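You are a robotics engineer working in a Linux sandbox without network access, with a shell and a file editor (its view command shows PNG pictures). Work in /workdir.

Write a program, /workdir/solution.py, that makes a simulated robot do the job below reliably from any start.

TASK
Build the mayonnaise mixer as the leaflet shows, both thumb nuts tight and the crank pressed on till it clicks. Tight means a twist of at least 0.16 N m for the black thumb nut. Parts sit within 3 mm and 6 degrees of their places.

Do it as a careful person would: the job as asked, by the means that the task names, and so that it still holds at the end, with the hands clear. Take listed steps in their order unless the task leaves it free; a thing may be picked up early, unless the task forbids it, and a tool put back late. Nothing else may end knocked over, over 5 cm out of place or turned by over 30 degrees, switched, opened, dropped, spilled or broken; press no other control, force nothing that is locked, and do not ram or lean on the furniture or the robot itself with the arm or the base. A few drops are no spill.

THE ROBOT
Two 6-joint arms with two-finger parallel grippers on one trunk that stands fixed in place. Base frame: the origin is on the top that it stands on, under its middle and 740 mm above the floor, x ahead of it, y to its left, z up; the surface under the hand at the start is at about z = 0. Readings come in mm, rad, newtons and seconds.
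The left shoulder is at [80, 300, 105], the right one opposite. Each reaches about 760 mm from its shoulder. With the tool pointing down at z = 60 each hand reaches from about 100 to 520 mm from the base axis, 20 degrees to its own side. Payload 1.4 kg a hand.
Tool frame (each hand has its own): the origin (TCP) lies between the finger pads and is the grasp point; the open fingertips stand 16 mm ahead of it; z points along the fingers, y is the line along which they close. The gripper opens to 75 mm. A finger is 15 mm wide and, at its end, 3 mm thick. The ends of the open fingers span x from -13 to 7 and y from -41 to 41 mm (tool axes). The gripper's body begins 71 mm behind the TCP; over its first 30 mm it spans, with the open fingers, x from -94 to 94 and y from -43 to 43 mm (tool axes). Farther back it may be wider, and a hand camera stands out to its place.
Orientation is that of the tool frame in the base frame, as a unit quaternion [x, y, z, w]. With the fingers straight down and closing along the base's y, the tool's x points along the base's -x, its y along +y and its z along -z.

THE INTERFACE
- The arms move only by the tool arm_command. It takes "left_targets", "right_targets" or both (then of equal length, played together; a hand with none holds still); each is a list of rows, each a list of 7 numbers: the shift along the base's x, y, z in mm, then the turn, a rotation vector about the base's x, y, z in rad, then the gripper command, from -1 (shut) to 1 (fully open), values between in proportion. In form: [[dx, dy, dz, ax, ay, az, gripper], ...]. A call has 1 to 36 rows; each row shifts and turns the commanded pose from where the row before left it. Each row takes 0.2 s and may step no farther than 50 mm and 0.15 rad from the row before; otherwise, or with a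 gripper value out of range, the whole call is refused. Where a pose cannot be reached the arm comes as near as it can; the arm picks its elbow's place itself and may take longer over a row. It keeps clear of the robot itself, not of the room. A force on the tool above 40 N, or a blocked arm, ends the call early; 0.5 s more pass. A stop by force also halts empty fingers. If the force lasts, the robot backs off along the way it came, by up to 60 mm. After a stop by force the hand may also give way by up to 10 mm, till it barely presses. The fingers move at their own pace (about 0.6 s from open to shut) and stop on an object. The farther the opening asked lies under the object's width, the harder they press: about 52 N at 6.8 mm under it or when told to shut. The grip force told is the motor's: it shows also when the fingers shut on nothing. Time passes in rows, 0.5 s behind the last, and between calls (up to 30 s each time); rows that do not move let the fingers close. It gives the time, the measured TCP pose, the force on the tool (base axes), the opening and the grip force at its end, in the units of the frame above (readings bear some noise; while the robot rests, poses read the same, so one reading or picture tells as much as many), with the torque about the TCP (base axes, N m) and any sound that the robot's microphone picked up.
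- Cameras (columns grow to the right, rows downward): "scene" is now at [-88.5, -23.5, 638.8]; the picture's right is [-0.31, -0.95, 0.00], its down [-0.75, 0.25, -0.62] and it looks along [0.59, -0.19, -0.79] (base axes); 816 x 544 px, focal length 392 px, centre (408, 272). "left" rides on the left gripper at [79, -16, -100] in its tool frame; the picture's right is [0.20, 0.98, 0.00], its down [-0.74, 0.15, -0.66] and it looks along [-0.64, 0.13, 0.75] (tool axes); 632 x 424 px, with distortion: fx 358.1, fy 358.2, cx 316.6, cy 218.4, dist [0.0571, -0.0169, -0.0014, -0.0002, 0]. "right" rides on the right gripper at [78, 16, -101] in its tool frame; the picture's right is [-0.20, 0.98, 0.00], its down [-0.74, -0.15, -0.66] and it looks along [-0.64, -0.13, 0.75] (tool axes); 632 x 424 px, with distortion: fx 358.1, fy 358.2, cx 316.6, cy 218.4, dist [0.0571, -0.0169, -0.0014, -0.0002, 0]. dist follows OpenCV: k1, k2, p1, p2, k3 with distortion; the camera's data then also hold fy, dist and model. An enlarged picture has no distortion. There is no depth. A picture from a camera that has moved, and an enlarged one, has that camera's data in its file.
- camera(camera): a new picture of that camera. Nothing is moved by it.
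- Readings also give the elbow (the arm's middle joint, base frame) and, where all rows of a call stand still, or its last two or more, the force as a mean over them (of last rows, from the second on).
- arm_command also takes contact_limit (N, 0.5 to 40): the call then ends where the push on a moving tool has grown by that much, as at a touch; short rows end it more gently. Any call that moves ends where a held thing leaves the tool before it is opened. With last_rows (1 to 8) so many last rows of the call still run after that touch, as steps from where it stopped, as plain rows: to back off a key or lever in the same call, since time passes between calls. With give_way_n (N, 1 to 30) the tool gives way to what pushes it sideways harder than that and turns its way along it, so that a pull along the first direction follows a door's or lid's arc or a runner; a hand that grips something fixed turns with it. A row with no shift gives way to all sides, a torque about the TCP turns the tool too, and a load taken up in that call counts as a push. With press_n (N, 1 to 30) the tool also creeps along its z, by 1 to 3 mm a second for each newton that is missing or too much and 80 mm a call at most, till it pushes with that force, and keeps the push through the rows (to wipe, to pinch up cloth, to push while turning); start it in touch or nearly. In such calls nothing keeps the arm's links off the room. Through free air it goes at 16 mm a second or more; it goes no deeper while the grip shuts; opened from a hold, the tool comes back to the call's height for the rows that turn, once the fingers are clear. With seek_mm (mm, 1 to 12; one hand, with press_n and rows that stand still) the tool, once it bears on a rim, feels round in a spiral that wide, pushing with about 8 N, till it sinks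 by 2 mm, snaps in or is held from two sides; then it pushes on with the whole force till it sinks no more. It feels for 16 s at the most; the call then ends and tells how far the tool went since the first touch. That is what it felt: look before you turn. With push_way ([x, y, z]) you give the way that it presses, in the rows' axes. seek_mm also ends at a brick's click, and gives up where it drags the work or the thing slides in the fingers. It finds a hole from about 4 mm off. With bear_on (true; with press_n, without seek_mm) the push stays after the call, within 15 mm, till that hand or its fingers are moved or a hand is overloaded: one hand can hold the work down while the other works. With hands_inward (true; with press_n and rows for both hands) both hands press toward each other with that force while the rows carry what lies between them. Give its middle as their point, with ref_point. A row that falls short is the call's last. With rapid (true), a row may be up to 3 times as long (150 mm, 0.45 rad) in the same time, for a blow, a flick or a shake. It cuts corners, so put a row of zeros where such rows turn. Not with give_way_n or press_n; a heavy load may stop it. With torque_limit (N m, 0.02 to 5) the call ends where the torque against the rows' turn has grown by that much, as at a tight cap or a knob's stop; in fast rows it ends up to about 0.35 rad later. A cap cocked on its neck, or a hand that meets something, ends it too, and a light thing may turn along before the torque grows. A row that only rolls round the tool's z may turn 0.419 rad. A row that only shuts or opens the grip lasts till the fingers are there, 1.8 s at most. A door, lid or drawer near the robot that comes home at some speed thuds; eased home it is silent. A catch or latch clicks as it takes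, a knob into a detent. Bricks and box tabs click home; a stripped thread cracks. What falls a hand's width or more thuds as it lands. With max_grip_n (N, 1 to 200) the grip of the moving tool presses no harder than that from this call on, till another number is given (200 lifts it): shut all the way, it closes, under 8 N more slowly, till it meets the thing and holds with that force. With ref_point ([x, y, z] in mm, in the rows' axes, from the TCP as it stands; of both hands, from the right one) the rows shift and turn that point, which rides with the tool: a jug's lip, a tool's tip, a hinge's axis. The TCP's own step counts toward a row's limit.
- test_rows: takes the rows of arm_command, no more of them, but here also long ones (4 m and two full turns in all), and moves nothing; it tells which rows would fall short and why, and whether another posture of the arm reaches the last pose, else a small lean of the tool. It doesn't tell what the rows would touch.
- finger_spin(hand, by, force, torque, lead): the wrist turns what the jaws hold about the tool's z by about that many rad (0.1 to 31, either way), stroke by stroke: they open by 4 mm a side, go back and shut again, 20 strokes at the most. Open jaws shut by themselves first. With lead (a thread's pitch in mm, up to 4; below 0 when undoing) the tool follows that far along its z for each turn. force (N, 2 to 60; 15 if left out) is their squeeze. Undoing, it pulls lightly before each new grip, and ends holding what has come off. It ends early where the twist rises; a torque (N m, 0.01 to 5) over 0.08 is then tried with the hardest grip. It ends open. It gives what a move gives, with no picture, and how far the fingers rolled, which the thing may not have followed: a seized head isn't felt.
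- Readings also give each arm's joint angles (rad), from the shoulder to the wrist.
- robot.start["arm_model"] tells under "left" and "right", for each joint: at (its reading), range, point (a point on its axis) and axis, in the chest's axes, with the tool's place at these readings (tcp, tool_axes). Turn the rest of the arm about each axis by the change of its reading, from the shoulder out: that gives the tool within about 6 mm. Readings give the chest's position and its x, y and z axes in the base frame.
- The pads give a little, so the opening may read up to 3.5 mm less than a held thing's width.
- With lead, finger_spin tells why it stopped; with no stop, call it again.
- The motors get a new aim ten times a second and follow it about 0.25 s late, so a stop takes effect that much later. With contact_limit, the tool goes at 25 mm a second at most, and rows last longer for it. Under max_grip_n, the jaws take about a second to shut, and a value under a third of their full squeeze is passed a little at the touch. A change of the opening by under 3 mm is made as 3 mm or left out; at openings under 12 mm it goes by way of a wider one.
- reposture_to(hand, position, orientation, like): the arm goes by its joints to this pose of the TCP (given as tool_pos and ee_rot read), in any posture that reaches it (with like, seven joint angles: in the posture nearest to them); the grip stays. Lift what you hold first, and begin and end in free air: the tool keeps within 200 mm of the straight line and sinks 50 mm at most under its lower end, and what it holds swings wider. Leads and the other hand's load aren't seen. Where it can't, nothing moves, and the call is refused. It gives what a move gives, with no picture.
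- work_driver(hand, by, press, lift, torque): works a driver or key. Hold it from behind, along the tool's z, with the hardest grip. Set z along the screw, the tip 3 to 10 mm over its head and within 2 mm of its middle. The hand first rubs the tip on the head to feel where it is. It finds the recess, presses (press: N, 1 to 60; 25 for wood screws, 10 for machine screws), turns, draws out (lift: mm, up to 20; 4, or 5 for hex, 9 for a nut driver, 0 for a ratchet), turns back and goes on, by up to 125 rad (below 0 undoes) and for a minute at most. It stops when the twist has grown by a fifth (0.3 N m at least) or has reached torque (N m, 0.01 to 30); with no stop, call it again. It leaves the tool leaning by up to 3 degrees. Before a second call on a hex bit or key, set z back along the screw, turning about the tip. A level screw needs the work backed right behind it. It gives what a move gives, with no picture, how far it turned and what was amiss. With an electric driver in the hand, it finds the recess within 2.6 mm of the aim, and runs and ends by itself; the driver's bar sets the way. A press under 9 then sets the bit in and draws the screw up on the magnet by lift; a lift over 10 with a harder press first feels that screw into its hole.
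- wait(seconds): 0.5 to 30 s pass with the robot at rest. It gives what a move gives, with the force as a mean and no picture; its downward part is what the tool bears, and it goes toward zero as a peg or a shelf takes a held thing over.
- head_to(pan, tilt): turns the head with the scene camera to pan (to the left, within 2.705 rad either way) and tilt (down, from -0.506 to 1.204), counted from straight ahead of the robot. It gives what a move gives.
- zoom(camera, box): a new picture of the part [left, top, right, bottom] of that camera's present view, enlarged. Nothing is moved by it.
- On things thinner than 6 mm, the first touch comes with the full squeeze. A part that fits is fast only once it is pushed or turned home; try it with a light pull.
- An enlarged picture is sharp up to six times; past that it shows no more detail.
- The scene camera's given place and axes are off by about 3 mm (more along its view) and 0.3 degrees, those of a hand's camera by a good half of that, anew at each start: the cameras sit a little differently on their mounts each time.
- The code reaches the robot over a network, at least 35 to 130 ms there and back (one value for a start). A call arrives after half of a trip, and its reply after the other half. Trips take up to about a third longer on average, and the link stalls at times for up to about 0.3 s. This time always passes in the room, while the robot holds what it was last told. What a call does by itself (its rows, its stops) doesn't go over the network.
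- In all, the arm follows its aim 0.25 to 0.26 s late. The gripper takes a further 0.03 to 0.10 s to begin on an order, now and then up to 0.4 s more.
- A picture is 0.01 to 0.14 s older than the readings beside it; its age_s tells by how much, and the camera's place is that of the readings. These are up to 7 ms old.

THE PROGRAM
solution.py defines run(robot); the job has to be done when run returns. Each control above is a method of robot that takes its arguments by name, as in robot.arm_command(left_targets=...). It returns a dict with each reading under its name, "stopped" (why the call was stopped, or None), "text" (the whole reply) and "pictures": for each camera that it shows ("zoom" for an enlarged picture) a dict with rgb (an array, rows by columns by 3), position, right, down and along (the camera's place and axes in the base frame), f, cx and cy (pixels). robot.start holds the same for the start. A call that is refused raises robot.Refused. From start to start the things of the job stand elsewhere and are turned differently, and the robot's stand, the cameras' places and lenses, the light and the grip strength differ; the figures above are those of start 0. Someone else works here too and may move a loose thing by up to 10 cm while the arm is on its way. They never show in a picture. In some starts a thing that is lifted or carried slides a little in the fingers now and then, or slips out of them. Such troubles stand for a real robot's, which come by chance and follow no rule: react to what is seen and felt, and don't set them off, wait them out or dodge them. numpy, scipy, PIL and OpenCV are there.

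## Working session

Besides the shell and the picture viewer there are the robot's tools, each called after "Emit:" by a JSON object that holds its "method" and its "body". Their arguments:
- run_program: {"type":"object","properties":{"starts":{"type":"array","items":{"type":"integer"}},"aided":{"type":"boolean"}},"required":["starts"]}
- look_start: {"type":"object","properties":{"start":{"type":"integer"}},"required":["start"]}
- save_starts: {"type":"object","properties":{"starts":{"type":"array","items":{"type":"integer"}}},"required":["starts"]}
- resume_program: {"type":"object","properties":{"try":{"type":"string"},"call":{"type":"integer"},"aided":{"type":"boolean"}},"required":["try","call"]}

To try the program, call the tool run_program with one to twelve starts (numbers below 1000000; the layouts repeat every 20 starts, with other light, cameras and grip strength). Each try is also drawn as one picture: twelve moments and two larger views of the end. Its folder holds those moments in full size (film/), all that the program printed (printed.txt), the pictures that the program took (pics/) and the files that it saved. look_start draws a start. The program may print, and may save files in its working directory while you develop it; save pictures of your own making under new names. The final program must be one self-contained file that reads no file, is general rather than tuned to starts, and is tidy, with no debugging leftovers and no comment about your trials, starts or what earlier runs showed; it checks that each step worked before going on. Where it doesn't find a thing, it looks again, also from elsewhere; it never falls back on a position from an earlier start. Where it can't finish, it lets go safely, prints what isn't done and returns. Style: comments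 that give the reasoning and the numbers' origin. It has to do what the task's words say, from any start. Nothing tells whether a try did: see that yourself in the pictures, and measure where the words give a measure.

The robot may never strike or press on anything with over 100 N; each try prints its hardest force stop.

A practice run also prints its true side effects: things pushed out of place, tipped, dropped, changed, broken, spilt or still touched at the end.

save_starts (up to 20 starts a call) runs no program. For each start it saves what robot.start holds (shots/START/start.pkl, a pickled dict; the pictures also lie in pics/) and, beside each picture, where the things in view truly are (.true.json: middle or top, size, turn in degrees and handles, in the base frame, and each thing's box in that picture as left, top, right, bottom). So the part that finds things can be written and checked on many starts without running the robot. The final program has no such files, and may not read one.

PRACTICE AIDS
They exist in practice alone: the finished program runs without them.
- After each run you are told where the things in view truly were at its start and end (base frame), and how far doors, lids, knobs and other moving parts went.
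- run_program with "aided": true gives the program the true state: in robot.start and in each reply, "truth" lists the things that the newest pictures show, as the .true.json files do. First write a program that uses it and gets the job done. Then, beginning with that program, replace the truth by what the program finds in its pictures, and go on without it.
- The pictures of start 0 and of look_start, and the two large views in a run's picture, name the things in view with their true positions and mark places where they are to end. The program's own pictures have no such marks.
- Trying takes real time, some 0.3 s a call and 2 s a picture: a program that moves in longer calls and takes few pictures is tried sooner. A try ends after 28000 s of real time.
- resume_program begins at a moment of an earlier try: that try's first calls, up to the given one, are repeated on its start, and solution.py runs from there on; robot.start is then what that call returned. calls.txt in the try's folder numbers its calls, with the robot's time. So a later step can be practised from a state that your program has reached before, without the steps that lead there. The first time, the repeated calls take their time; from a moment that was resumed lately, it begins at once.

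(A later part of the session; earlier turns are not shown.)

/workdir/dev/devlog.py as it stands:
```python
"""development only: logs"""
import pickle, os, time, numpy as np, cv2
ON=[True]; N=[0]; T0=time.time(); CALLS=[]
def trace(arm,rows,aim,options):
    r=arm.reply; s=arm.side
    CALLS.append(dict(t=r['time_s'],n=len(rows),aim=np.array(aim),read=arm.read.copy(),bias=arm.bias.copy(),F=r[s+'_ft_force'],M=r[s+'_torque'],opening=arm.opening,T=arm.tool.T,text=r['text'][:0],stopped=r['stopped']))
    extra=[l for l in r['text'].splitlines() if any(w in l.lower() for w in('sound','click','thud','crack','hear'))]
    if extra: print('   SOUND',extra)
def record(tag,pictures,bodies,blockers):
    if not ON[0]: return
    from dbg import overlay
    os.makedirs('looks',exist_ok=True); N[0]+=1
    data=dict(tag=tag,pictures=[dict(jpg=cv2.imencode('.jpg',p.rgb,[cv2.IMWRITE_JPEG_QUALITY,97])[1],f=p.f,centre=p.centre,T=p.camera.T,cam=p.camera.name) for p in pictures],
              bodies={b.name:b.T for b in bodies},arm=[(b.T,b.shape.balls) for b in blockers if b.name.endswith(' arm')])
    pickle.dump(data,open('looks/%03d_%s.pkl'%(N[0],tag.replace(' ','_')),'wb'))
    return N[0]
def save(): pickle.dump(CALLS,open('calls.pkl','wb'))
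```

```bash
cd /workdir; cat dev/p5_arm.py; cat dev/p6_find.py
```

```text
from p4_parts import *  #DEV
from devlog import trace, record  #DEV


# ------------------------------------------------------------------ driving an arm

# A moving joint trails its aim by this much (rad); it is added to the aim beforehand.
FRICTION = np.array([0.009, 0.017, 0.020, 0.022, 0.024, 0.018])
# N mm for each rad that a joint is held off its aim.
STIFFNESS = np.array([80, 80, 80, 10, 10, 10]) * 1000.0
FULL_OPENING = 75.0


class Upset(Exception):
    """A step didn't go as planned; the message says how."""


class Arm:
    """One arm. Postures are those that it truly has: the readings plus an offset, which its
    camera measures whenever it sees known things."""

    def __init__(self, robot, side):
        self.robot, self.side, self.base = robot, side, SHOULDERS[side]
        self.offset, self.bias, self.way = np.zeros(6), np.zeros(6), np.zeros(6)
        self.fixes = []                         # readings at which the offset was measured, and that offset
        self.tool = Body(side + " hand")
        self.bulk = Body(side + " arm", parent=self.tool, grow=1.0)
        self.held, self.asked = None, FULL_OPENING
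        read = pose(robot.start[side + "_tool_pos"], Rotation.from_quat(robot.start[side + "_ee_rot"]).as_matrix())
        self.camera = Body(side + " camera", T=inv(read) @ camera_pose(robot.start["pictures"][side]), parent=self.tool)
        self.take(robot.start)
        self.aim = self.read.copy()

    def forward(self, q):
        return links(q, self.base)[3]

    def inverse(self, T):
        return inverse(T, self.base)

    @property
    def q(self):
        return self.read + self.offset

    def take(self, reply):
        self.reply = reply
        self.read = np.delete(reply[self.side + "_joint angles"], 2)    # the third of the seven isn't a joint
        self.opening = reply[self.side + "_opening"]
        self.place_tool()

    def place_tool(self):
        self.tool.T = self.forward(self.q)
        balls = self.balls(self.q[None], self.opening)
        self.bulk.shape = Shape().beads(np.c_[apply(inv(self.tool.T), balls[0][0]), balls[1]])

    def balls(self, qs, opening):
        """The centres of the arm's balls for each posture, and their radii; the hand's come first."""
        frames = links(qs, self.base)
        sets = [(frames[3], hand_balls(opening, self.camera.local)), *zip(frames, BALLS_ON_LINKS[:3])]
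        return (np.concatenate([b[:, :3] @ T[:, :3, :3].swapaxes(1, 2) + T[:, None, :3, 3] for T, b in sets], 1),
                np.concatenate([b[:, 3] for _, b in sets]))

    def learn_offset(self):
        """Take the tool's pose, as a picture has just shown it, for true."""
        self.offset = self.inverse(self.tool.T) - self.read
        self.fixes.append((self.read, self.offset))
        self.place_tool()

    def expect_offset(self, q):
        """The offset changes with the posture, so use those measured in the most alike postures."""
        if self.fixes:
            reads, offsets = (np.array(column) for column in zip(*self.fixes))
            weights = 1 / (0.05 + norm(reads - q, axis=1)) ** 2
            self.offset = weights @ offsets / weights.sum()

    def strays(self):
        """How far (rad) the arm has gone since its camera last placed it."""
        return norm(self.read - self.fixes[-1][0]) if self.fixes else np.inf

    def send(self, aims, opening=None, **options):
        """Aim the joints at these angles, one set a row."""
        self.asked = self.asked if opening is None else min(opening, FULL_OPENING)
        # Rows that ask for more than a joint has would shift the robot's count of its aim.
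        aims = [self.aim, *np.clip(aims, LOWEST + 0.01, HIGHEST - 0.01)]
        rows = []
        for a, b in zip(aims, aims[1:]):
            A, B = self.forward(np.array([a, b]))
            step = step_to(A, B)
            n = int(max(norm(step[:3]) / 47, norm(step[3:]) / 0.145)) + 1      # a row may be 50 mm and 0.15 rad
            poses = self.forward(np.linspace(a, b, n + 1))
            rows += [[*step_to(A, B), 2 * self.asked / FULL_OPENING - 1] for A, B in zip(poses, poses[1:])]
        for i in range(0, len(rows), 36):
            self.take(self.robot.arm_command(**{self.side + "_targets": np.array(rows[i:i + 36]).tolist()}, **options))
            trace(self, rows[i:i + 36], aims[-1], options)  #DEV
            if self.reply["stopped"]:
                self.aim, self.way = self.read + self.bias, np.zeros(6)
                raise Upset(f"the {self.side} arm was stopped: {self.reply['stopped']}")
        self.aim = aims[-1]

    def follow(self, path, learn=0.5, force=None, **options):
        """Go through these postures, one a row, pushing with force (N) if given. learn is the share
        of the miss at the end that is put down to sag and allowed for from now on; it has to be
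        naught when the hand touches anything."""
        at, aim, aims, moving = self.read, self.aim, [], np.zeros(6, bool)
        push = 0 if force is None else jacobian(self.q)[:3].T @ force / STIFFNESS
        for want in np.asarray(path) - self.offset:
            moves = abs(want - at) > 0.0015     # a joint can't be set more finely; it keeps its aim
            self.way = np.where(moves, np.sign(want - at), self.way)
            aim = np.where(moves, want + self.bias + FRICTION * self.way, aim)
            at, moving = np.where(moves, want, at), moving | moves
            aims.append(aim + push)
        self.send(aims, **options)
        self.bias += learn * moving * (at - self.read).clip(-0.04, 0.04)

    def line(self, goal, pace=6.0):
        """The postures on the straight way to that tool pose, pace mm (or 0.6 times as many degrees) apart."""
        step = step_to(self.tool.T, goal)
        n = int(max(norm(step[:3]), 100 * norm(step[3:])) / pace) + 1
        path = self.inverse(np.array([moved(self.tool.T, step * (i + 1) / n) for i in range(n)]))
        if room_in_joints(path).min() < -0.02:
            raise Upset(f"the {self.side} arm can't go straight there")
        return path

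    def shake(self):
        """A fading shake frees the joints from their friction; what they then miss their aim by is sag."""
        centre = self.read + self.bias
        swings = [centre + 1.5 * FRICTION * [1, -1, 1, 1, 1, 1] * (-0.88) ** i for i in range(16)]
        self.send(swings + [centre])
        self.bias, self.way = self.aim - self.read, np.zeros(6)

    def relax(self, **options):
        """Aim where the arm is, so that it no longer pushes on anything."""
        self.way = np.zeros(6)
        self.send([self.read + self.bias], **options)

    def wrist_step(self, point, shift, yaw=None):
        """The turn of the wrist's joints that shifts this point sideways and, if asked, turns it about
        the upright. They have far less stick-slip than the three big joints."""
        J = jacobian(self.q)[:, 3:]
        moves = J[:3] + np.cross(J[3:].T, point - self.tool.T[:3, 3]).T
        A = np.r_[moves[:2], [J[5] * (0 if yaw is None else 100)], 15 * np.eye(3)]
        return np.r_[0, 0, 0, np.linalg.lstsq(A, np.r_[shift[:2], 100 * (yaw or 0), 0, 0, 0], rcond=None)[0]]
from p5_arm import *  #DEV


# ------------------------------------------------------------------ finding things in a picture

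# Each colour against the board's grey, on the log scale: brightness, red less green, green less blue.
TINTS = {"green": (-0.07, -0.28, 0.18), "brass": (-0.33, 0.26, 0.72), "red": (-0.2, 0.9, 0.03),
         "black": (-0.6, 0.03, -0.03), "cream": (0.35, 0.08, 0.07), "steel": (0.5, 0.05, -0.01)}
SURE = 0.68         # a thing is there if it shows this much of what it should; clutter gives up to 0.6


def likeness(colours, grey, tint):
    """How well (0..1) these colours go with the tint; strong colours may stray farther."""
    r, g, b = np.moveaxis(colours - grey, -1, 0)
    light, warm, yellow = TINTS[tint]
    spread = 0.06 + 0.3 * np.hypot(warm, yellow)
    return np.exp(-0.5 * (((r + g + b) / 3 - light) ** 2 / 0.3 ** 2
                          + ((r - g - warm) ** 2 + (g - b - yellow) ** 2) / spread ** 2))


def paste(tiles):
    """One picture of the enlarged parts of one view."""
    centres = np.array([(tile["cx"], tile["cy"]) for tile in tiles])
    centre = centres.max(0)
    size = np.ceil(centre - centres.min(0)).astype(int) + tiles[0]["rgb"].shape[1::-1]
    rgb = np.zeros((size[1], size[0], 3), np.uint8)
    for tile, shift in zip(tiles, centre - centres):
        cv2.warpAffine(tile["rgb"], np.c_[np.eye(2), shift], tuple(size), rgb, cv2.INTER_LINEAR, cv2.BORDER_TRANSPARENT)
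    return dict(tiles[0], rgb=rgb, cx=centre[0], cy=centre[1])


def middle_of(body):
    return apply(body.T, body.shape.middle)


def lowest(shape, T):
    return apply(T, shape.skin)[:, 2].min()


def resting(shape, R, middle, level):
    """The pose with these axes whose middle is over that point and whose lowest point is at that level."""
    T = pose(np.r_[middle[:2], 0] - R @ shape.middle, R)
    return pose(Z * (level - lowest(shape, T))) @ T


class Search:
    """Looks for things in one picture, leaving out the edges of those that are known already."""

    def __init__(self, picture, known, centre, grey=None):
        self.picture, self.known, self.grey = picture, list(known), grey
        self.eye, self.pixel = picture.camera.T[:3, 3], max(picture.pixel(centre), 0.1)
        self.unexplained = np.ones(picture.size[::-1], np.uint8)
        self.cache = {}
        for body in known:
            self.explain(body)

    def explain(self, body):
        if body not in self.known:
            self.known.append(body)
        edges = visible_edges(body, self.picture, self.known, 1)
        for u, v in self.picture.project(apply(body.T, edges[:, :3])):
            cv2.circle(self.unexplained, (int(u), int(v)), 3, 0, -1)
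        self.cache = {key: maps for key, maps in self.cache.items() if key[1]}

    def maps(self, shrink, tint=None):
        if (shrink, tint) not in self.cache:
            edges = self.picture.edge_maps(shrink)
            small = [cv2.resize(image, edges.shape[:0:-1], interpolation=cv2.INTER_AREA)
                     for image in (self.picture.log, self.unexplained.astype(np.float32))]
            self.cache[shrink, tint] = likeness(small[0], self.grey, tint)[None] if tint else edges * small[1]
        return self.cache[shrink, tint]

    def coloured(self, point, reach, tint):
        """Is there any of that colour within reach (mm) of the point?"""
        u, v = self.picture.project(point) / 4
        r = reach / self.picture.pixel(point) / 4
        window = self.maps(4, tint)[0, max(int(v - r), 0):max(int(v + r), 0), max(int(u - r), 0):max(int(u + r), 0)]
        return (window > 0.5).sum() > 8

    def shifted(self, shape, T, reach, grain, tint=None):
        """The best place for the shape within reach (mm) of T, at the same height, and its score.
        grain is about the size (mm) of the smallest detail that counts."""
        picture, probe = self.picture, Body("", shape, T)
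        middle = middle_of(probe)
        shrink = int(np.clip(round(grain / self.pixel), 1, 12))
        edges = visible_edges(probe, picture, [], 2.5 * shrink, -np.inf)
        if len(edges) < 12:
            return -1, T
        points, steps = apply(T, edges[:, :3]), int(reach / picture.pixel(middle) / shrink) + 1
        score = slide(self.maps(shrink), (picture.project(points) + 0.5) / shrink - 0.5,
                      way_of(picture.normals(points, edges[:, 3:] @ T[:3, :3].T)), steps)
        if tint:
            uv = (picture.project(apply(T, tint[1])) + 0.5) / shrink - 0.5
            score *= 0.3 + 0.7 * slide(self.maps(shrink, tint[0]), uv, np.zeros(len(uv), int), steps)
        v, u = np.unravel_index(score.argmax(), score.shape)
        ray = picture.ray(picture.project(middle) + shrink * (np.array([u, v]) - steps))
        return score[v, u], pose(self.eye + ray * (middle[2] - self.eye[2]) / ray[2] - middle) @ T

    def support(self, body):
        """The share of the body's edges that are in the picture and belong to nothing else. It is taken
        in the direction where it is worst, as one long line would match half of any thin thing."""
        match = Match(body, self.picture, self.known, 3)
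        if len(match.edges) < 12:
            return 0
        fresh = self.picture.sample(self.unexplained, match.uv) > 0
        normals, sure = match.normals[fresh], match.misses(0.8)[2][fresh]
        share = eigvalsh((normals.T * sure) @ normals, normals.T @ normals + 2 * np.eye(2))[0]
        in_view = fresh.sum() / len(visible_edges(body, self.picture, [], border=-np.inf))
        tint = body.kind.tint
        colour = 1 if not tint else likeness(self.picture.sample(
            self.picture.log, self.picture.project(apply(body.T, tint[1]))), self.grey, tint[0]).mean()
        return share / body.kind.plain * min(1, 2 * in_view) * min(1, 0.5 + colour)


def rests(kind, tilts):
    """The axes with which a part of that kind can lie at these tilts."""
    return [rot(Z * yaw) @ rot(X * deg(tilt)) for tilt in tilts
            for yaw in (kind.yaws if tilt % 180 == 0 or len(kind.yaws) > 3 else np.arange(48) * np.pi / 24)]


def line_up_teeth(part, pictures, blockers):
    """Turn a gear about its axis to where its teeth lie best on those in the pictures."""
    if part.kind.teeth:
        start, tried = part.local, []
        for yaw in np.arange(-3, 3) * np.pi / 3 / part.kind.teeth:
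            part.local = start @ turn(Z * yaw)
            matches = [Match(part, picture, blockers, 3) for picture in pictures]
            tried.append((sum(m.misses(0.8)[2].sum() for m in matches if len(m.edges)), -abs(yaw), yaw))
        part.local = start @ turn(Z * max(tried)[2])


def doubt_at_rest(part):
    """How unsure the pose of a loose part is: one that stands has no choice of height and tilt."""
    if abs(part.T[2, 2]) > 0.995:
        return loose(3, 0.7, z=0.4, yaw=4)
    return loose(3, 6 if part.kind.leans else 3, z=1, yaw=5)


def overlap(a, b):
    """How deep (mm) two bodies reach into each other."""
    return max(-one.shape.distance(apply(inv(one.T) @ other.T, other.shape.skin)).min() for one, other in ((a, b), (b, a)))
```

```bash
cd /workdir; cat dev/p7_bench.py; cat dev/p8_plan.py
```

```text
from p6_find import *  #DEV


# ------------------------------------------------------------------ what is known of the work place

def plainness(body):
    return body.kind.plain if isinstance(body, Part) else PLAIN


class Bench:
    """The things on the table, the arms and the cameras, each where it was last seen to be."""

    def __init__(self, robot):
        self.robot = robot
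        self.arm, self.watcher = Arm(robot, "right"), Arm(robot, "left")
        self.head = Body("scene camera", T=camera_pose(robot.start["pictures"]["scene"]))
        self.board = Body("board", Shape(4, 0.3).slab(*BOARD_HALF, BOARD_TOP, 5))
        self.rack, self.rests, self.room = (Body(name, shape, parent=self.board) for name, shape in (
            ("rack", rack_shape()), ("strap's rests", rests_shape()), ("room", room_shape())))
        self.leaflet = Body("leaflet", leaflet_shape())
        self.stand = Body("stand", stand_shape())
        self.foot = Body("stand's foot", Shape(2, 0.4).slab(120, 62, FOOT_TOP, 2), parent=self.stand)
        self.parts = parts_in_order(self.stand)
        self.fixtures = []
        self.cameras = {"scene": self.head, "right": self.arm.camera, "left": self.watcher.camera}
        self.lenses = {name: (data["f"], np.array([data["cx"], data["cy"]]), np.array(data["rgb"].shape[1::-1]))
                       for name, data in robot.start["pictures"].items()}

    def things(self):
        return self.fixtures + [part for part in self.parts if part.known]

    def blockers(self):
        return self.things() + [self.arm.bulk, self.watcher.bulk]

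    def over_board(self, points, border=0):
        return (abs(apply(inv(self.board.T), points)[..., :2]) < BOARD_HALF - border).all(-1)

    def picture(self, name):
        reply = self.robot.camera(camera=name)
        self.arm.take(reply)
        return Picture(reply["pictures"][name], self.cameras[name])

    def enlarged(self, name, points, pixel):
        """One picture of all that lies between these points, with pixels of about that size (mm)."""
        f, centre, size = self.lenses[name]
        seen = apply(inv(self.cameras[name].T), points)
        uv = (centre + f * seen[:, :2] / np.maximum(seen[:, 2:], 50)).clip(0, size)
        tile = size / np.clip(np.median(seen[:, 2]) / f / pixel, 1.01, 6)
        middle, half = (uv.max(0) + uv.min(0)) / 2, ((uv.max(0) - uv.min(0) - tile) / 2).clip(0)
        columns, rows = (np.linspace(m - h, m + h, int(np.ceil(2 * h / (t - 3))) + 1).clip(t / 2, s - t / 2)
                         for m, h, t, s in zip(middle, half, tile, size))
        tiles = [self.robot.zoom(camera=name, box=np.r_[at - tile / 2, at + tile / 2].tolist())["pictures"]["zoom"]
                 for at in np.array(list(itertools.product(columns, rows)))]
        return Picture(paste(tiles), self.cameras[name])

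    def fit_best(self, pictures, bodies, judged, free, tries):
        """Fit in each of the ways given, as (reach, {frame: pose to begin from}), till the judged
        bodies show as plainly as they should. Keeps the best fit and returns how plain they are in it."""
        before, results = {frame: frame.local for frame in free}, []
        for reach, starts in tries:
            for frame in free:
                frame.local = before[frame]
            for frame, T in starts.items():
                frame.T = T
            _, seen = fit(pictures, bodies, free, self.blockers(), reach, before)
            self.seen = {body: share / plainness(body) for body, (share, count) in seen.items() if count > 25}
            found, due = np.sum([(share * count, plainness(body) * count) for body, (share, count) in seen.items()
                                 if body in judged] + [(0, 5)], 0)
            results.append((found / due, {frame: frame.local for frame in free}, self.seen))
            if found / due > 0.85:
                break
        score, poses, self.seen = max(results, key=lambda result: result[0])
        for frame in free:
            frame.local = poses[frame]
        if len(results) > 1: print('      tries', [round(r[0], 2) for r in results])  #DEV
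        return score

    def in_view(self, picture):
        return [body for body in self.things() if len(body.shape.edges(1e3 * X))
                and picture.shows(middle_of(body), -body.shape.radius / max(picture.pixel(middle_of(body)), 0.05))]

    def place_camera(self, arm, picture):
        """Find from its camera's picture where the hand truly is. Returns how sure that is."""
        bodies = [body for body in self.in_view(picture) if body is not arm.held]
        strays = min(arm.strays(), 3)

        def tries():
            if arm.fixes:
                yield 8 + 12 * min(strays, 1), {}
            yield from ((16, {arm.tool: T}) for T in aim_camera(
                picture, arm.tool, bodies, self.blockers(), deg(3 if arm.fixes else 8)))

        # The readings' error shifts by up to a degree a joint over a long way, and the wrist's the most.
        J = jacobian(arm.q) * deg(0.1 + 0.6 * strays) * [0.5, 0.7, 0.7, 1, 1, 1]
        return self.fit_best([picture], bodies, bodies, {arm.tool: J @ J.T + loose(0.4, 0.1)}, tries()) if bodies else 0

    def look(self, subjects=(), point=None):
        """Measure where the hand is, and the subjects: a dict of bodies and how far each may be off.
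        With a point, the two far cameras look there as well. They stand at right angles, so that
        each sees the way that the other can't. Leaves in self.seen how plainly each body showed."""
        arm, pictures = self.arm, [self.picture("right")]
        before = arm.tool.T  #DEV
        sure = self.place_camera(arm, pictures[0])
        free = {arm.tool: loose(1.5, 0.4), self.stand: loose(0.3, 0.02, z=0.02, yaw=0.1)}
        if point is not None:
            pictures += [self.enlarged(name, point[None], 0.3) for name in ("scene", "left")]
            free.update({self.head: loose(0.2, 0.02), self.watcher.tool: loose(0.3, 0.05)})
        bodies = list(dict.fromkeys(body for picture in pictures for body in self.in_view(picture)))
        free.update({body: loose(0.5, 0.2, z=0.1, yaw=1) for body in bodies if body in self.parts and body.parent is None})
        free.update(subjects)
        self.fit_best(pictures, bodies, list(subjects) or bodies, free, [(6, {}), (14, {}), (30, {})])
        if sure > 0.5:
            arm.learn_offset()
        else:
            arm.place_tool()
        n = record(" ".join(b.name for b in subjects), pictures, self.things(), self.blockers())  #DEV
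        d = step_to(before, arm.tool.T); print(f'    look {n} sure {sure:.2f} hand', d[:3].round(1), np.degrees(d[3:]).round(1), {b.name: round(float(self.seen.get(b, -1)), 2) for b in subjects})  #DEV

    def grey(self, picture):
        """The board's colour in this picture, by which the light's cast is told."""
        points = apply(self.board.T, [(x, y, BOARD_TOP) for x in range(-150, 151, 10) for y in range(-330, 331, 10)])
        points = points[picture.shows(points)]
        points = points[~hidden(points, picture.camera.T[:3, 3], self.blockers())]
        return np.median(picture.sample(picture.log, picture.project(points)) if len(points) else picture.log[::9, ::9].reshape(-1, 3), 0)

    def lay(self, part, eye):
        """Slide a loose part along its line of sight till it rests on what is under it."""
        leaning = part.kind.leans and 0.3 < abs(part.T[2, 2]) < 0.97
        for bearer, level in ((self.foot, BOARD_TOP + FOOT_TOP), (self.rests, REST_TOP), (self.board, BOARD_TOP), (None, 0)):
            ray = middle_of(part) - eye
            part.T = pose(ray * (level - lowest(part.shape, part.T)) / ray[2]) @ part.T
            # Only a long part reaches from one rest to the other; the others bear what has its middle on them.
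            if bearer is self.rests:
                borne = part.shape.radius > 70 and overlap(Body("", part.shape, pose(-2 * Z) @ part.T), bearer) > 1
            else:
                borne = bearer and bearer.shape.distance(apply(inv(bearer.T), [[*middle_of(part)[:2], level - 5]]))[0] < 0
            if borne and not leaning:
                break

    def find_fixtures(self, picture):
        """Find the stand, and from it the board under it and the leaflet behind it."""
        search = Search(picture, [self.arm.bulk], np.array([350, -250, 0]))
        both = stand_shape().slab(120, 62, FOOT_TOP, 2)
        found = [search.shifted(both, pose((x, y, BOARD_TOP), rot(Z * yaw)), 70, 3.5)
                 for x in (220, 340, 460) for y in (-430, -310, -190, -70) for yaw in deg(np.arange(-120, -59, 4))]
        self.stand.T = max(found, key=lambda item: item[0])[1]
        flat = loose(8, 0.01, z=0.01, yaw=3)
        fit([picture], [self.stand, self.foot], {self.stand: flat}, [self.stand, self.foot], 24)
        # The board's middle lies some 80 mm behind the stand, and the leaflet leans back at its far edge.
        for body, start in ((self.board, pose((0, 80, -BOARD_TOP), rot(Z * np.pi / 2))),
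                            (self.leaflet, pose((0, 257, 4 - BOARD_TOP), rot(Z * np.pi / 2) @ rot(Y * 0.509)))):
            found = [search.shifted(body.shape, self.stand.T @ pose((dx, dy, 0)) @ moved(start, np.r_[0, 0, 0, Z * yaw]), 25, 2.5)
                     for dx in (-80, -40, 0, 40, 80) for dy in (-40, 0, 40) for yaw in deg(np.arange(-6, 6.1, 1.5))]
            body.T = max(found, key=lambda item: item[0])[1]
            fit([picture], [body], {body: flat}, [self.stand, self.foot, self.arm.bulk], 24)
        bodies = [self.stand, self.foot, self.board, self.rack, self.leaflet]
        # The table is level and the sizes are known, which tells the camera's height and tilt.
        for reach in (32, 10):
            _, seen = fit([picture], bodies, {self.stand: flat, self.board: flat, self.leaflet: loose(5, 1.5),
                                              self.head: loose(0.01, 0.3, z=6, yaw=0.01)}, bodies + [self.arm.bulk], reach)
        print({b.name: np.round(s, 2) for b, s in seen.items()})  #DEV
        if seen[self.stand][0] > SURE * PLAIN:
            self.fixtures = bodies + [self.rests, self.room]

    def find_parts(self, picture, border):
        """Look for the parts that are missing, on the board and within border (mm) of it."""
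        search = Search(picture, self.blockers(), self.stand.T[:3, 3], self.grey(picture))
        # Large and plain things first: what they explain can't be mistaken for something else.
        for fallen, kind in itertools.product((0, 1), sorted(KINDS.values(), key=lambda kind: -kind.shape.radius)):
            missing = [part for part in self.parts if part.kind is kind and not part.known]
            if not missing:
                continue
            cell = 110 if kind.shape.radius > 100 else 70
            xs, ys = (np.linspace(cell / 2 - half, half - cell / 2, int(2 * half / cell) + 1) for half in BOARD_HALF + border)
            cells = [c for c in apply(self.board.T, list(itertools.product(xs, ys, [BOARD_TOP])))
                     if picture.shows(c, -60) and (not kind.tint or search.coloured(c, cell, kind.tint[0]))]
            starts = [resting(kind.shape, R, c, BOARD_TOP) for c in cells for R in rests(kind, kind.tilts[fallen])]
            found = self.likely(search, missing[0], starts, cell)
            if kind.leans and not fallen:
                found += self.likely(search, missing[0], self.leaning(kind), cell)
            for _, T in sorted(found, key=lambda item: -item[0]):
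                if missing:
                    part = missing[0]
                    part.T = T
                    # It is judged anew, as its twin may have taken those edges meanwhile.
                    score = search.support(part)
                    free = self.has_room(part, 3)
                    if DEBUG or score > .55: print('  ', part.name, round(score, 2), middle_of(part).round(), round(np.degrees(angle(T[:3, 2], Z))), free)  #DEV
                    if score > SURE and free:
                        part.known = True
                        search.explain(missing.pop(0))

    def has_room(self, part, tolerance):
        return all(overlap(part, other) < tolerance for other in self.things() if other not in (part, self.board))

    def leaning(self, kind):
        """Poses in which a flat part leans on the board's edges, with its low side on the table."""
        starts = []
        for axis, side in itertools.product((0, 1), (-1, 1)):
            out, along = side * self.board.T[:3, axis], self.board.T[:3, 1 - axis]
            for s, tilt in itertools.product(np.arange(35 - BOARD_HALF[1 - axis], BOARD_HALF[1 - axis], 70), (22, 35, 47, 59)):
                middle = self.board.T[:3, 3] + out * (BOARD_HALF[axis] + 8) + along * s
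                starts += [resting(kind.shape, rot(np.cross(Z, out) * deg(tilt)) @ rot(Z * yaw), middle, 0) for yaw in kind.yaws]
        return starts

    def likely(self, search, part, starts, cell):
        """The few best poses for the part near those starts, each fitted and scored."""
        kind, picture = part.kind, search.picture
        grain = np.clip(kind.shape.radius / 38, 1, 3)
        found = sorted((search.shifted(kind.shape, T, 0.62 * cell, grain, kind.tint) for T in starts), key=lambda item: -item[0])
        tried, scored = [], []
        for rough, T in found[:300]:
            part.T = T
            if len(scored) == 10 or any(norm(step_to(T, other) * [1, 1, 1, 30, 30, 30]) < 12 for other in tried):
                continue
            tried.append(T)
            if not self.has_room(part, 6) or hidden(apply(T, kind.shape.skin), search.eye, search.known).mean() > 0.8:
                continue
            for reach in (8 * grain, 6, 4):
                self.lay(part, search.eye)
                fit([picture], [part], {part: doubt_at_rest(part)}, search.known, reach)
                line_up_teeth(part, [picture], search.known)
            score = search.support(part)
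            scored.append((score, part.T))
            if DEBUG: print('      cand', round(rough, 2), round(score, 2), middle_of(part).round(), round(np.degrees(angle(part.T[:3, 2], Z))))  #DEV
        return scored
DEBUG=0 #DEV
from p7_bench import *  #DEV


# ------------------------------------------------------------------ keeping clear

DOWN = np.diag([-1.0, 1.0, -1.0])               # tool axes with the fingers down, closing along y
JOINT_ROOM = 0.09                               # rad kept to a joint's end: 5 degrees, the readings' error
BACK = 45.0                                     # the hand comes in along its fingers from this far (mm)
FINGERS = 2 * len(FINGER_BALLS)
# The head's column and the two arms' bases, in the base frame.
TRUNK = Body("trunk", Shape().turned([(55, 0), (55, 700)]).turned([(60, 0), (60, 110)], SHOULDERS["left"][:2]))


def up(height):
    return pose(Z * height)


def gaps(bench, arm, qs, opening, skip=()):
    """For each posture, how far the fingers, the rest of the arm and what it holds are from all else."""
    centres, radii = arm.balls(qs, opening)
    first_held = len(radii)
    other = bench.watcher if arm is bench.arm else bench.arm
    if arm.held:
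        skin, tools = apply(arm.held.local, arm.held.shape.skin), arm.forward(qs)
        centres = np.concatenate([centres, skin @ tools[:, :3, :3].swapaxes(1, 2) + tools[:, None, :3, 3]], 1)
        radii = np.r_[radii, np.zeros(len(skin))]
    least = np.full(centres.shape[:2], 100.0)
    for body in bench.things() + [other.bulk] + [TRUNK] * (arm is bench.arm):
        if body is not arm.held and body not in skip:
            local = apply(inv(body.T), centres)
            low, high = body.shape.skin.min(0), body.shape.skin.max(0)
            near = ((local > low - 30 - radii[:, None]) & (local < high + 30 + radii[:, None])).all(-1)
            least[near] = np.minimum(least[near], body.shape.distance(local[near]))
    least -= radii
    return least[:, :FINGERS].min(1), least[:, FINGERS:first_held].min(1), least[:, first_held:].min(1, initial=100)


def between(a, b, step):
    return np.linspace(a, b, int(abs(b - a).max() / step) + 2)


def raised(arm, q, height):
    """A posture like q with the hand higher; it leans forward where the wrist can't keep it upright."""
    T = up(height) @ arm.forward(q)
    across = rot(Z * q[0]) @ Y
    qs = arm.inverse(np.array([moved(T, np.r_[0, 0, 0, -lean * across]) for lean in np.arange(12) * 0.1]))
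    return qs[np.argmax(room_in_joints(qs) > 0.03)]


def route(bench, arm, goal, opening):
    """A way to that posture that keeps 20 mm from everything, or as much as its ends allow."""
    start, rng = arm.q, np.random.default_rng(0)
    ends = np.array([start, goal])
    places, room = arm.forward(ends)[:, :3, 3], np.min(gaps(bench, arm, ends, opening), 0)

    def blocked(a, b):
        qs = between(a, b, 0.025)
        needed = (np.minimum(0.7 * room, room - 1) + 0.2 * cdist(arm.forward(qs)[:, :3, 3], places)).min(1)
        return (np.min(gaps(bench, arm, qs, opening), 0) < needed.clip(None, 20)).any()

    nodes = [start, goal] + [raised(arm, start + (goal - start) * share, height)
                             for share in (0, 0.5, 1) for height in (40, 90, 150, 220)]
    verdicts = {}
    for _ in range(5):
        nodes = [q for i, q in enumerate(nodes) if i < 2 or room_in_joints(q) > 0]
        # A joint's turn costs by how far it swings the hand; each corner costs a little, too.
        lengths = cdist(*[np.array(nodes) * [3, 3, 3, 1.5, 1.5, 1]] * 2) + 0.1
        while True:
            for (i, j), bad in verdicts.items():
                if bad:
                    lengths[i, j] = lengths[j, i] = 0
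            before, way = dijkstra(lengths, indices=1, return_predecessors=True)[1], [0]
            while way[-1] != 1 and way[-1] >= 0:
                way.append(before[way[-1]])
            if way[-1] < 0:
                break
            for leg in zip(way, way[1:]):
                if leg not in verdicts:
                    verdicts[leg] = blocked(nodes[leg[0]], nodes[leg[1]])
                if verdicts[leg]:
                    break
            else:
                return [nodes[i] for i in way]
        more = np.array([raised(arm, start + (goal - start) * rng.integers(3) / 2 + rng.normal(0, 0.25, 6), rng.uniform(0, 200))
                         for _ in range(30)])
        more = more[room_in_joints(more) > 0]
        nodes += list(more[np.min(gaps(bench, arm, more, opening), 0) > 20][:12])
    raise Upset(f"there is no free way for the {arm.side} arm")


def eased(way, step=0.09):
    """Rows along a route that start and end each leg gently, so that nothing swings out of the fingers."""
    rows = []
    for a, b in zip(way, way[1:]):
        n = int(1.5 * (abs(b - a) * [1, 1, 1, 0.7, 0.7, 0.7]).max() / step) + 2
        rows += [a + (b - a) * (1 - np.cos(np.pi * (i + 1) / n)) / 2 for i in range(n)]
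    return np.array(rows)


# ------------------------------------------------------------------ choosing a grasp

SIDE_GAP = 5.0                                  # mm between each open finger and the part
TIP_GAP = 1.5                                   # mm between the fingertips and what is under them


@functools.cache
def grasps(kind):
    """Poses of the tool in the part's frame, the width held in each, and what speaks against it."""
    poses, widths, costs = [], [], []
    for x, y, floor, width, headings, cost in kind.holds:
        for heading, lean, side in itertools.product(headings, deg(np.arange(-30, 91, 7.5)), deg(kind.sides)):
            R = rot(Z * heading) @ rot(X * side) @ rot(-Y * lean) @ DOWN
            corners = np.array(list(itertools.product((FINGER[0, 1], FINGER_EDGE), (-width / 2, width / 2), [TIP])))
            place = np.array([x, y, 0]) - R @ [0, 0, TIP - 5]
            place[2] = floor + TIP_GAP - (corners @ R[2]).min()
            poses.append(pose(place, R))
            widths.append(width)
            # The more upright the fingers, the more of their pads is on the part.
            costs.append(cost + 1.5 * abs(lean - 0.1) + 3 * abs(side))
    return np.array(poses), np.array(widths), np.array(costs)


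def strain(bench, part, ways, openings, skip=()):
    """The cost of each way of the tool (ways by steps by pose): nearness to things and to the joints'
    ends. It is infinite where the hand can't go."""
    arm = bench.arm
    qs = arm.inverse(ways)
    room = room_in_joints(qs).min(1)
    cost = np.where(room > JOINT_ROOM, 4 * (0.18 - room).clip(0) + 0.15 * abs(qs[:, 0, 4:] - [np.pi / 2, 0]).sum(1), np.inf)
    for opening in np.unique(openings):
        chosen = np.isfinite(cost) & (openings == opening)
        if chosen.any():
            fingers, rest, _ = (gap.reshape(chosen.sum(), -1).min(1)
                                for gap in gaps(bench, arm, qs[chosen].reshape(-1, 6), opening, skip))
            cost[chosen] += np.where((fingers > 0.6) & (rest > 1), 0.06 * (12 - rest).clip(0) + 0.15 * (3 - fingers).clip(0), np.inf)
    return cost


def way_in(tools, height):
    """The poses that a hand goes through at a place: in and out along its fingers, and straight up."""
    return np.stack([tools, *(tools @ up(-back) for back in (12, 28, BACK)), up(height / 2) @ tools, up(height) @ tools], 1)


def place_costs(bench, part, goals, grasp, width, height):
    """The cost of bringing the part to each of the goals in that grasp."""
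    held, bench.arm.held = bench.arm.held, None
    costs = strain(bench, part, way_in(goals @ grasp, height), np.full(len(goals), width + 7), [part])
    bench.arm.held = held
    return costs


def lift_for(bench, part):
    """How far the part has to rise to be free: out of its cup or sleeve, or just off what it lies on."""
    return 50 if overlap(part, bench.rack) > -6 else 18


def choose_grasp(bench, part, goals, height, shunned=()):
    """The best grasp that takes the part from where it is to one of the goals, coming from that
    height above it: (cost, grasp, width, goal), or None."""
    poses, widths, costs = grasps(part.kind)
    arm = bench.arm
    picks = way_in(part.T @ poses, lift_for(bench, part))
    chosen = np.flatnonzero(room_in_joints(arm.inverse(picks)).min(1) > JOINT_ROOM)
    ends = goals @ poses[chosen, None]
    chosen = chosen[(room_in_joints(arm.inverse(np.stack([ends, up(height) @ ends]))).min(0) > JOINT_ROOM).any(1)]
    if not len(chosen):
        return None
    costs = costs[chosen] + strain(bench, part, picks[chosen, :4], widths[chosen] + 2 * SIDE_GAP) \
        + strain(bench, part, picks[chosen][:, [0, 4, 5]], widths[chosen], [part])
    for tool in shunned:
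        costs += 1.0 * (norm(rotvec(picks[chosen, 0, :3, :3] @ tool[:3, :3].T), axis=1) < 0.4)
    best = None
    for cost, i in sorted(zip(costs, chosen)):
        if cost >= (np.inf if best is None else best[0]):
            break
        total = cost + place_costs(bench, part, goals, poses[i], widths[i], height)
        if total.min() < (np.inf if best is None else best[0]):
            best = total.min(), poses[i], widths[i], goals[total.argmin()]
    return best
```

```bash
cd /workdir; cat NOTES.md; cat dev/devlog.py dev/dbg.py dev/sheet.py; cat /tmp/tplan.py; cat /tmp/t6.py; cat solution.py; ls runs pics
```

```text
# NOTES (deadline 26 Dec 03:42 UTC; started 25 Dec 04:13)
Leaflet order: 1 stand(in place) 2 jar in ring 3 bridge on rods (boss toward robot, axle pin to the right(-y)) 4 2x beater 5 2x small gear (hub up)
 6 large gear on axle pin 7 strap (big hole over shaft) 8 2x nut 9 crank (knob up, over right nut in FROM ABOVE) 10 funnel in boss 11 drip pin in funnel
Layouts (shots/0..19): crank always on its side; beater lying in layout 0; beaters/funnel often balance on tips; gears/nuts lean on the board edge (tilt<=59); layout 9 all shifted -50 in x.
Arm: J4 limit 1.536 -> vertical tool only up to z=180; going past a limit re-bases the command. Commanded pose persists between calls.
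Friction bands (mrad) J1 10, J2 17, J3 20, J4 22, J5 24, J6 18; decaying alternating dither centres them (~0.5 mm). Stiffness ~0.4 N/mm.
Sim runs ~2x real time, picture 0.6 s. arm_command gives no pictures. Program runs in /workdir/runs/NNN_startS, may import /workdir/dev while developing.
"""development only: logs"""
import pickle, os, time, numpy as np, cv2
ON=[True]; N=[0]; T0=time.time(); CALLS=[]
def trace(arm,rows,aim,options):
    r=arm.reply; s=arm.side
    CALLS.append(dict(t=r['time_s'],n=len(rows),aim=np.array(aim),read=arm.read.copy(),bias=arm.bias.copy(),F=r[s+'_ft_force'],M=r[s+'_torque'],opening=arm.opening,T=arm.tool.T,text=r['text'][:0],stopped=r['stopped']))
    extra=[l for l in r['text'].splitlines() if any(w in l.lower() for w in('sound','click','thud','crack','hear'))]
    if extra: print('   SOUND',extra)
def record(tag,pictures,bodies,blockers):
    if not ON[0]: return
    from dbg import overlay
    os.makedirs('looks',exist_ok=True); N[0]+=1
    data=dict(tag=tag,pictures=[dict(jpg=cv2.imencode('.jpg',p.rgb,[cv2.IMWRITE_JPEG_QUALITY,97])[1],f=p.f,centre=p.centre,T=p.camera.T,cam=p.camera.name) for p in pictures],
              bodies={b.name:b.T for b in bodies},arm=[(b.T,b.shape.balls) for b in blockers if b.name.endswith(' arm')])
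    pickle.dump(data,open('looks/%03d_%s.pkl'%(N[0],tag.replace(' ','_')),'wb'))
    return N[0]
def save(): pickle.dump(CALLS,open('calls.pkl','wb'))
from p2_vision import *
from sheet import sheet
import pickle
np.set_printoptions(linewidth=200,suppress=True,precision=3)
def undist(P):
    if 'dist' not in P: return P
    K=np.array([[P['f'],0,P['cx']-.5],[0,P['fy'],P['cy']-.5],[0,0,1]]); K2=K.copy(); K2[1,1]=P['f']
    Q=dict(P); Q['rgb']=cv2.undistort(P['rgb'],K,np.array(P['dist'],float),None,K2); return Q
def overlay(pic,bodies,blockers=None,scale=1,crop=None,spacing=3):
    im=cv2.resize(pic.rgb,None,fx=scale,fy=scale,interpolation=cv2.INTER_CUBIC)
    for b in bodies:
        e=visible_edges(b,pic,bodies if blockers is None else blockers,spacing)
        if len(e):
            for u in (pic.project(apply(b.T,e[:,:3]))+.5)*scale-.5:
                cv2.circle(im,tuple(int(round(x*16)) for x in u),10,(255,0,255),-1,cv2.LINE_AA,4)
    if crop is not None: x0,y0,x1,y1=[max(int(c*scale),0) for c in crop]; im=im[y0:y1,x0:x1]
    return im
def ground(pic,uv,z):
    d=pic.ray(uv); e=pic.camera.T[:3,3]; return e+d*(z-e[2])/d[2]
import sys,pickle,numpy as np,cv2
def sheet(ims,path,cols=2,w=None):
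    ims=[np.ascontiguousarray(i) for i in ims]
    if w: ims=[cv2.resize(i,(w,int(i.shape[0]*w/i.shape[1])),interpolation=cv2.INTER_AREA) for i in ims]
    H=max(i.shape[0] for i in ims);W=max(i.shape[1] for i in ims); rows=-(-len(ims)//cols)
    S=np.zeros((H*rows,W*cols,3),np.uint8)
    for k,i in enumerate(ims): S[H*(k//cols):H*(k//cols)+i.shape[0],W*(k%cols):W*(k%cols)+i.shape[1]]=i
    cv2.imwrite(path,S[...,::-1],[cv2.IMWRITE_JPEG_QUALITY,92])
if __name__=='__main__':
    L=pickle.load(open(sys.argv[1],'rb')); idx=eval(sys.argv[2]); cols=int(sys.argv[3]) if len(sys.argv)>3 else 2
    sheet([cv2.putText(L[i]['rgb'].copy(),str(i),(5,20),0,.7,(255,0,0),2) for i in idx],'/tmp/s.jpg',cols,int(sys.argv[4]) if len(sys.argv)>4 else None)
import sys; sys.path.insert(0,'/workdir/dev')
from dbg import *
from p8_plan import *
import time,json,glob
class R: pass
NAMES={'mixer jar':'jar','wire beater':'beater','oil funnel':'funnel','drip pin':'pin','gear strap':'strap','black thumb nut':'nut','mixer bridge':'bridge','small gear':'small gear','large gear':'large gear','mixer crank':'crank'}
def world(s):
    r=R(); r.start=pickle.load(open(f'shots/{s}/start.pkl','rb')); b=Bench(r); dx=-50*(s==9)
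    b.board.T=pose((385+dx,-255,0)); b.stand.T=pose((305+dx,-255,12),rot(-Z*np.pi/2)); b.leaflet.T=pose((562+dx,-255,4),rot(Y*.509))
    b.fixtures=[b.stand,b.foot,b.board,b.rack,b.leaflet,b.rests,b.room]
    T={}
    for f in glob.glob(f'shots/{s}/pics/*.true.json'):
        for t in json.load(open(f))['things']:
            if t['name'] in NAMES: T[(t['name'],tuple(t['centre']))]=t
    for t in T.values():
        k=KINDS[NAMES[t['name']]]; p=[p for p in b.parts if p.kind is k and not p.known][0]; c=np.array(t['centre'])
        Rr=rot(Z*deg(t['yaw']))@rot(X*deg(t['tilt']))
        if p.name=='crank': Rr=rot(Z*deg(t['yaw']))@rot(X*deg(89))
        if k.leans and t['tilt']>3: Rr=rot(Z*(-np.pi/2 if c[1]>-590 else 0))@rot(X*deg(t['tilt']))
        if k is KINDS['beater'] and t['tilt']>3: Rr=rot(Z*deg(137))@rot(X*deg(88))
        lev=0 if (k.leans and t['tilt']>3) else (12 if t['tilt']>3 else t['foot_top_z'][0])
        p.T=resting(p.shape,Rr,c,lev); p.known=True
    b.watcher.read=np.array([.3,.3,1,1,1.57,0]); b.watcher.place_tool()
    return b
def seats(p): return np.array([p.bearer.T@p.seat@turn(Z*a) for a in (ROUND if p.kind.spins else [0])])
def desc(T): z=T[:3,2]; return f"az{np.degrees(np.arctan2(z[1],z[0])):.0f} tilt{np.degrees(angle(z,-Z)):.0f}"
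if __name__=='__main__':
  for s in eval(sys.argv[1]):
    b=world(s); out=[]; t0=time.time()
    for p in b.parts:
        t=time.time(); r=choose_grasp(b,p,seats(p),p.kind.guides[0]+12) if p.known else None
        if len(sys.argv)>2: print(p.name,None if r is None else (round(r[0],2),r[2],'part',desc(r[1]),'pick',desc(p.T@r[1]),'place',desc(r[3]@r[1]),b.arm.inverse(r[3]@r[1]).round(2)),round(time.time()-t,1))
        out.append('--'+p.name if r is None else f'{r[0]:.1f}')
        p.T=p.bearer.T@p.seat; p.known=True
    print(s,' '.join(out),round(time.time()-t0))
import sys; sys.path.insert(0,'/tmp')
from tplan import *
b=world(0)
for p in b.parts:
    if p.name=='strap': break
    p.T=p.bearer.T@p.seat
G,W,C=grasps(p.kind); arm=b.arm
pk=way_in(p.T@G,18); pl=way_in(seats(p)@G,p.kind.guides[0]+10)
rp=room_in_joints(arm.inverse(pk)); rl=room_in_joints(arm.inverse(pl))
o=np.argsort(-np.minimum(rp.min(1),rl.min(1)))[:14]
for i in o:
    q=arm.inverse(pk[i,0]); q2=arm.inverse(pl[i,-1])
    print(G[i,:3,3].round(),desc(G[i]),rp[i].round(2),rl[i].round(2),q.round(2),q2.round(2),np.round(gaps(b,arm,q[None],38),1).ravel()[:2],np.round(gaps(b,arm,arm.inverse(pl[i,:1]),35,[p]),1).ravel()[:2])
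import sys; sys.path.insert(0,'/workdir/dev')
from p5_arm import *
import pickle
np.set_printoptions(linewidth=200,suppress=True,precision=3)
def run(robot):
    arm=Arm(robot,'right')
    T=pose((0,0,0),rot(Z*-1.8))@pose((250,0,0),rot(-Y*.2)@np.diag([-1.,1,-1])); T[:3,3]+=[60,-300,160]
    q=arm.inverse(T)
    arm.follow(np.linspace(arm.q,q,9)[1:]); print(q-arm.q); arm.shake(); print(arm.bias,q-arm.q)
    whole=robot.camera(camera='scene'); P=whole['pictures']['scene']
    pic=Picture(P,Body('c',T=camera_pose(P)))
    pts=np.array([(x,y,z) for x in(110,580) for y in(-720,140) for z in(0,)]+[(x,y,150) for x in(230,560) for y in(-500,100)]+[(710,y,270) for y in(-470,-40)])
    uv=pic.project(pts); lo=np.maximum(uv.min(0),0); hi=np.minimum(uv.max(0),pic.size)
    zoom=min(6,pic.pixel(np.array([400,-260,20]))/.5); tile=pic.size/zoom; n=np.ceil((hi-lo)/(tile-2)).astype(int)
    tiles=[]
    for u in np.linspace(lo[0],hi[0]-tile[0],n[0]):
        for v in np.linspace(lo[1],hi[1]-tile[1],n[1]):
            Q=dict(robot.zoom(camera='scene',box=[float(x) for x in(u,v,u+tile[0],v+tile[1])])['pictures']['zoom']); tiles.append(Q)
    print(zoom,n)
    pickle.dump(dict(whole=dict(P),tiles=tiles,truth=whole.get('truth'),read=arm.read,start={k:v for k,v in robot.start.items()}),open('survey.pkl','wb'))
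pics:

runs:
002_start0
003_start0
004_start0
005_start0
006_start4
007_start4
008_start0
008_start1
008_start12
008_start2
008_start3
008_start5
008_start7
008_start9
```

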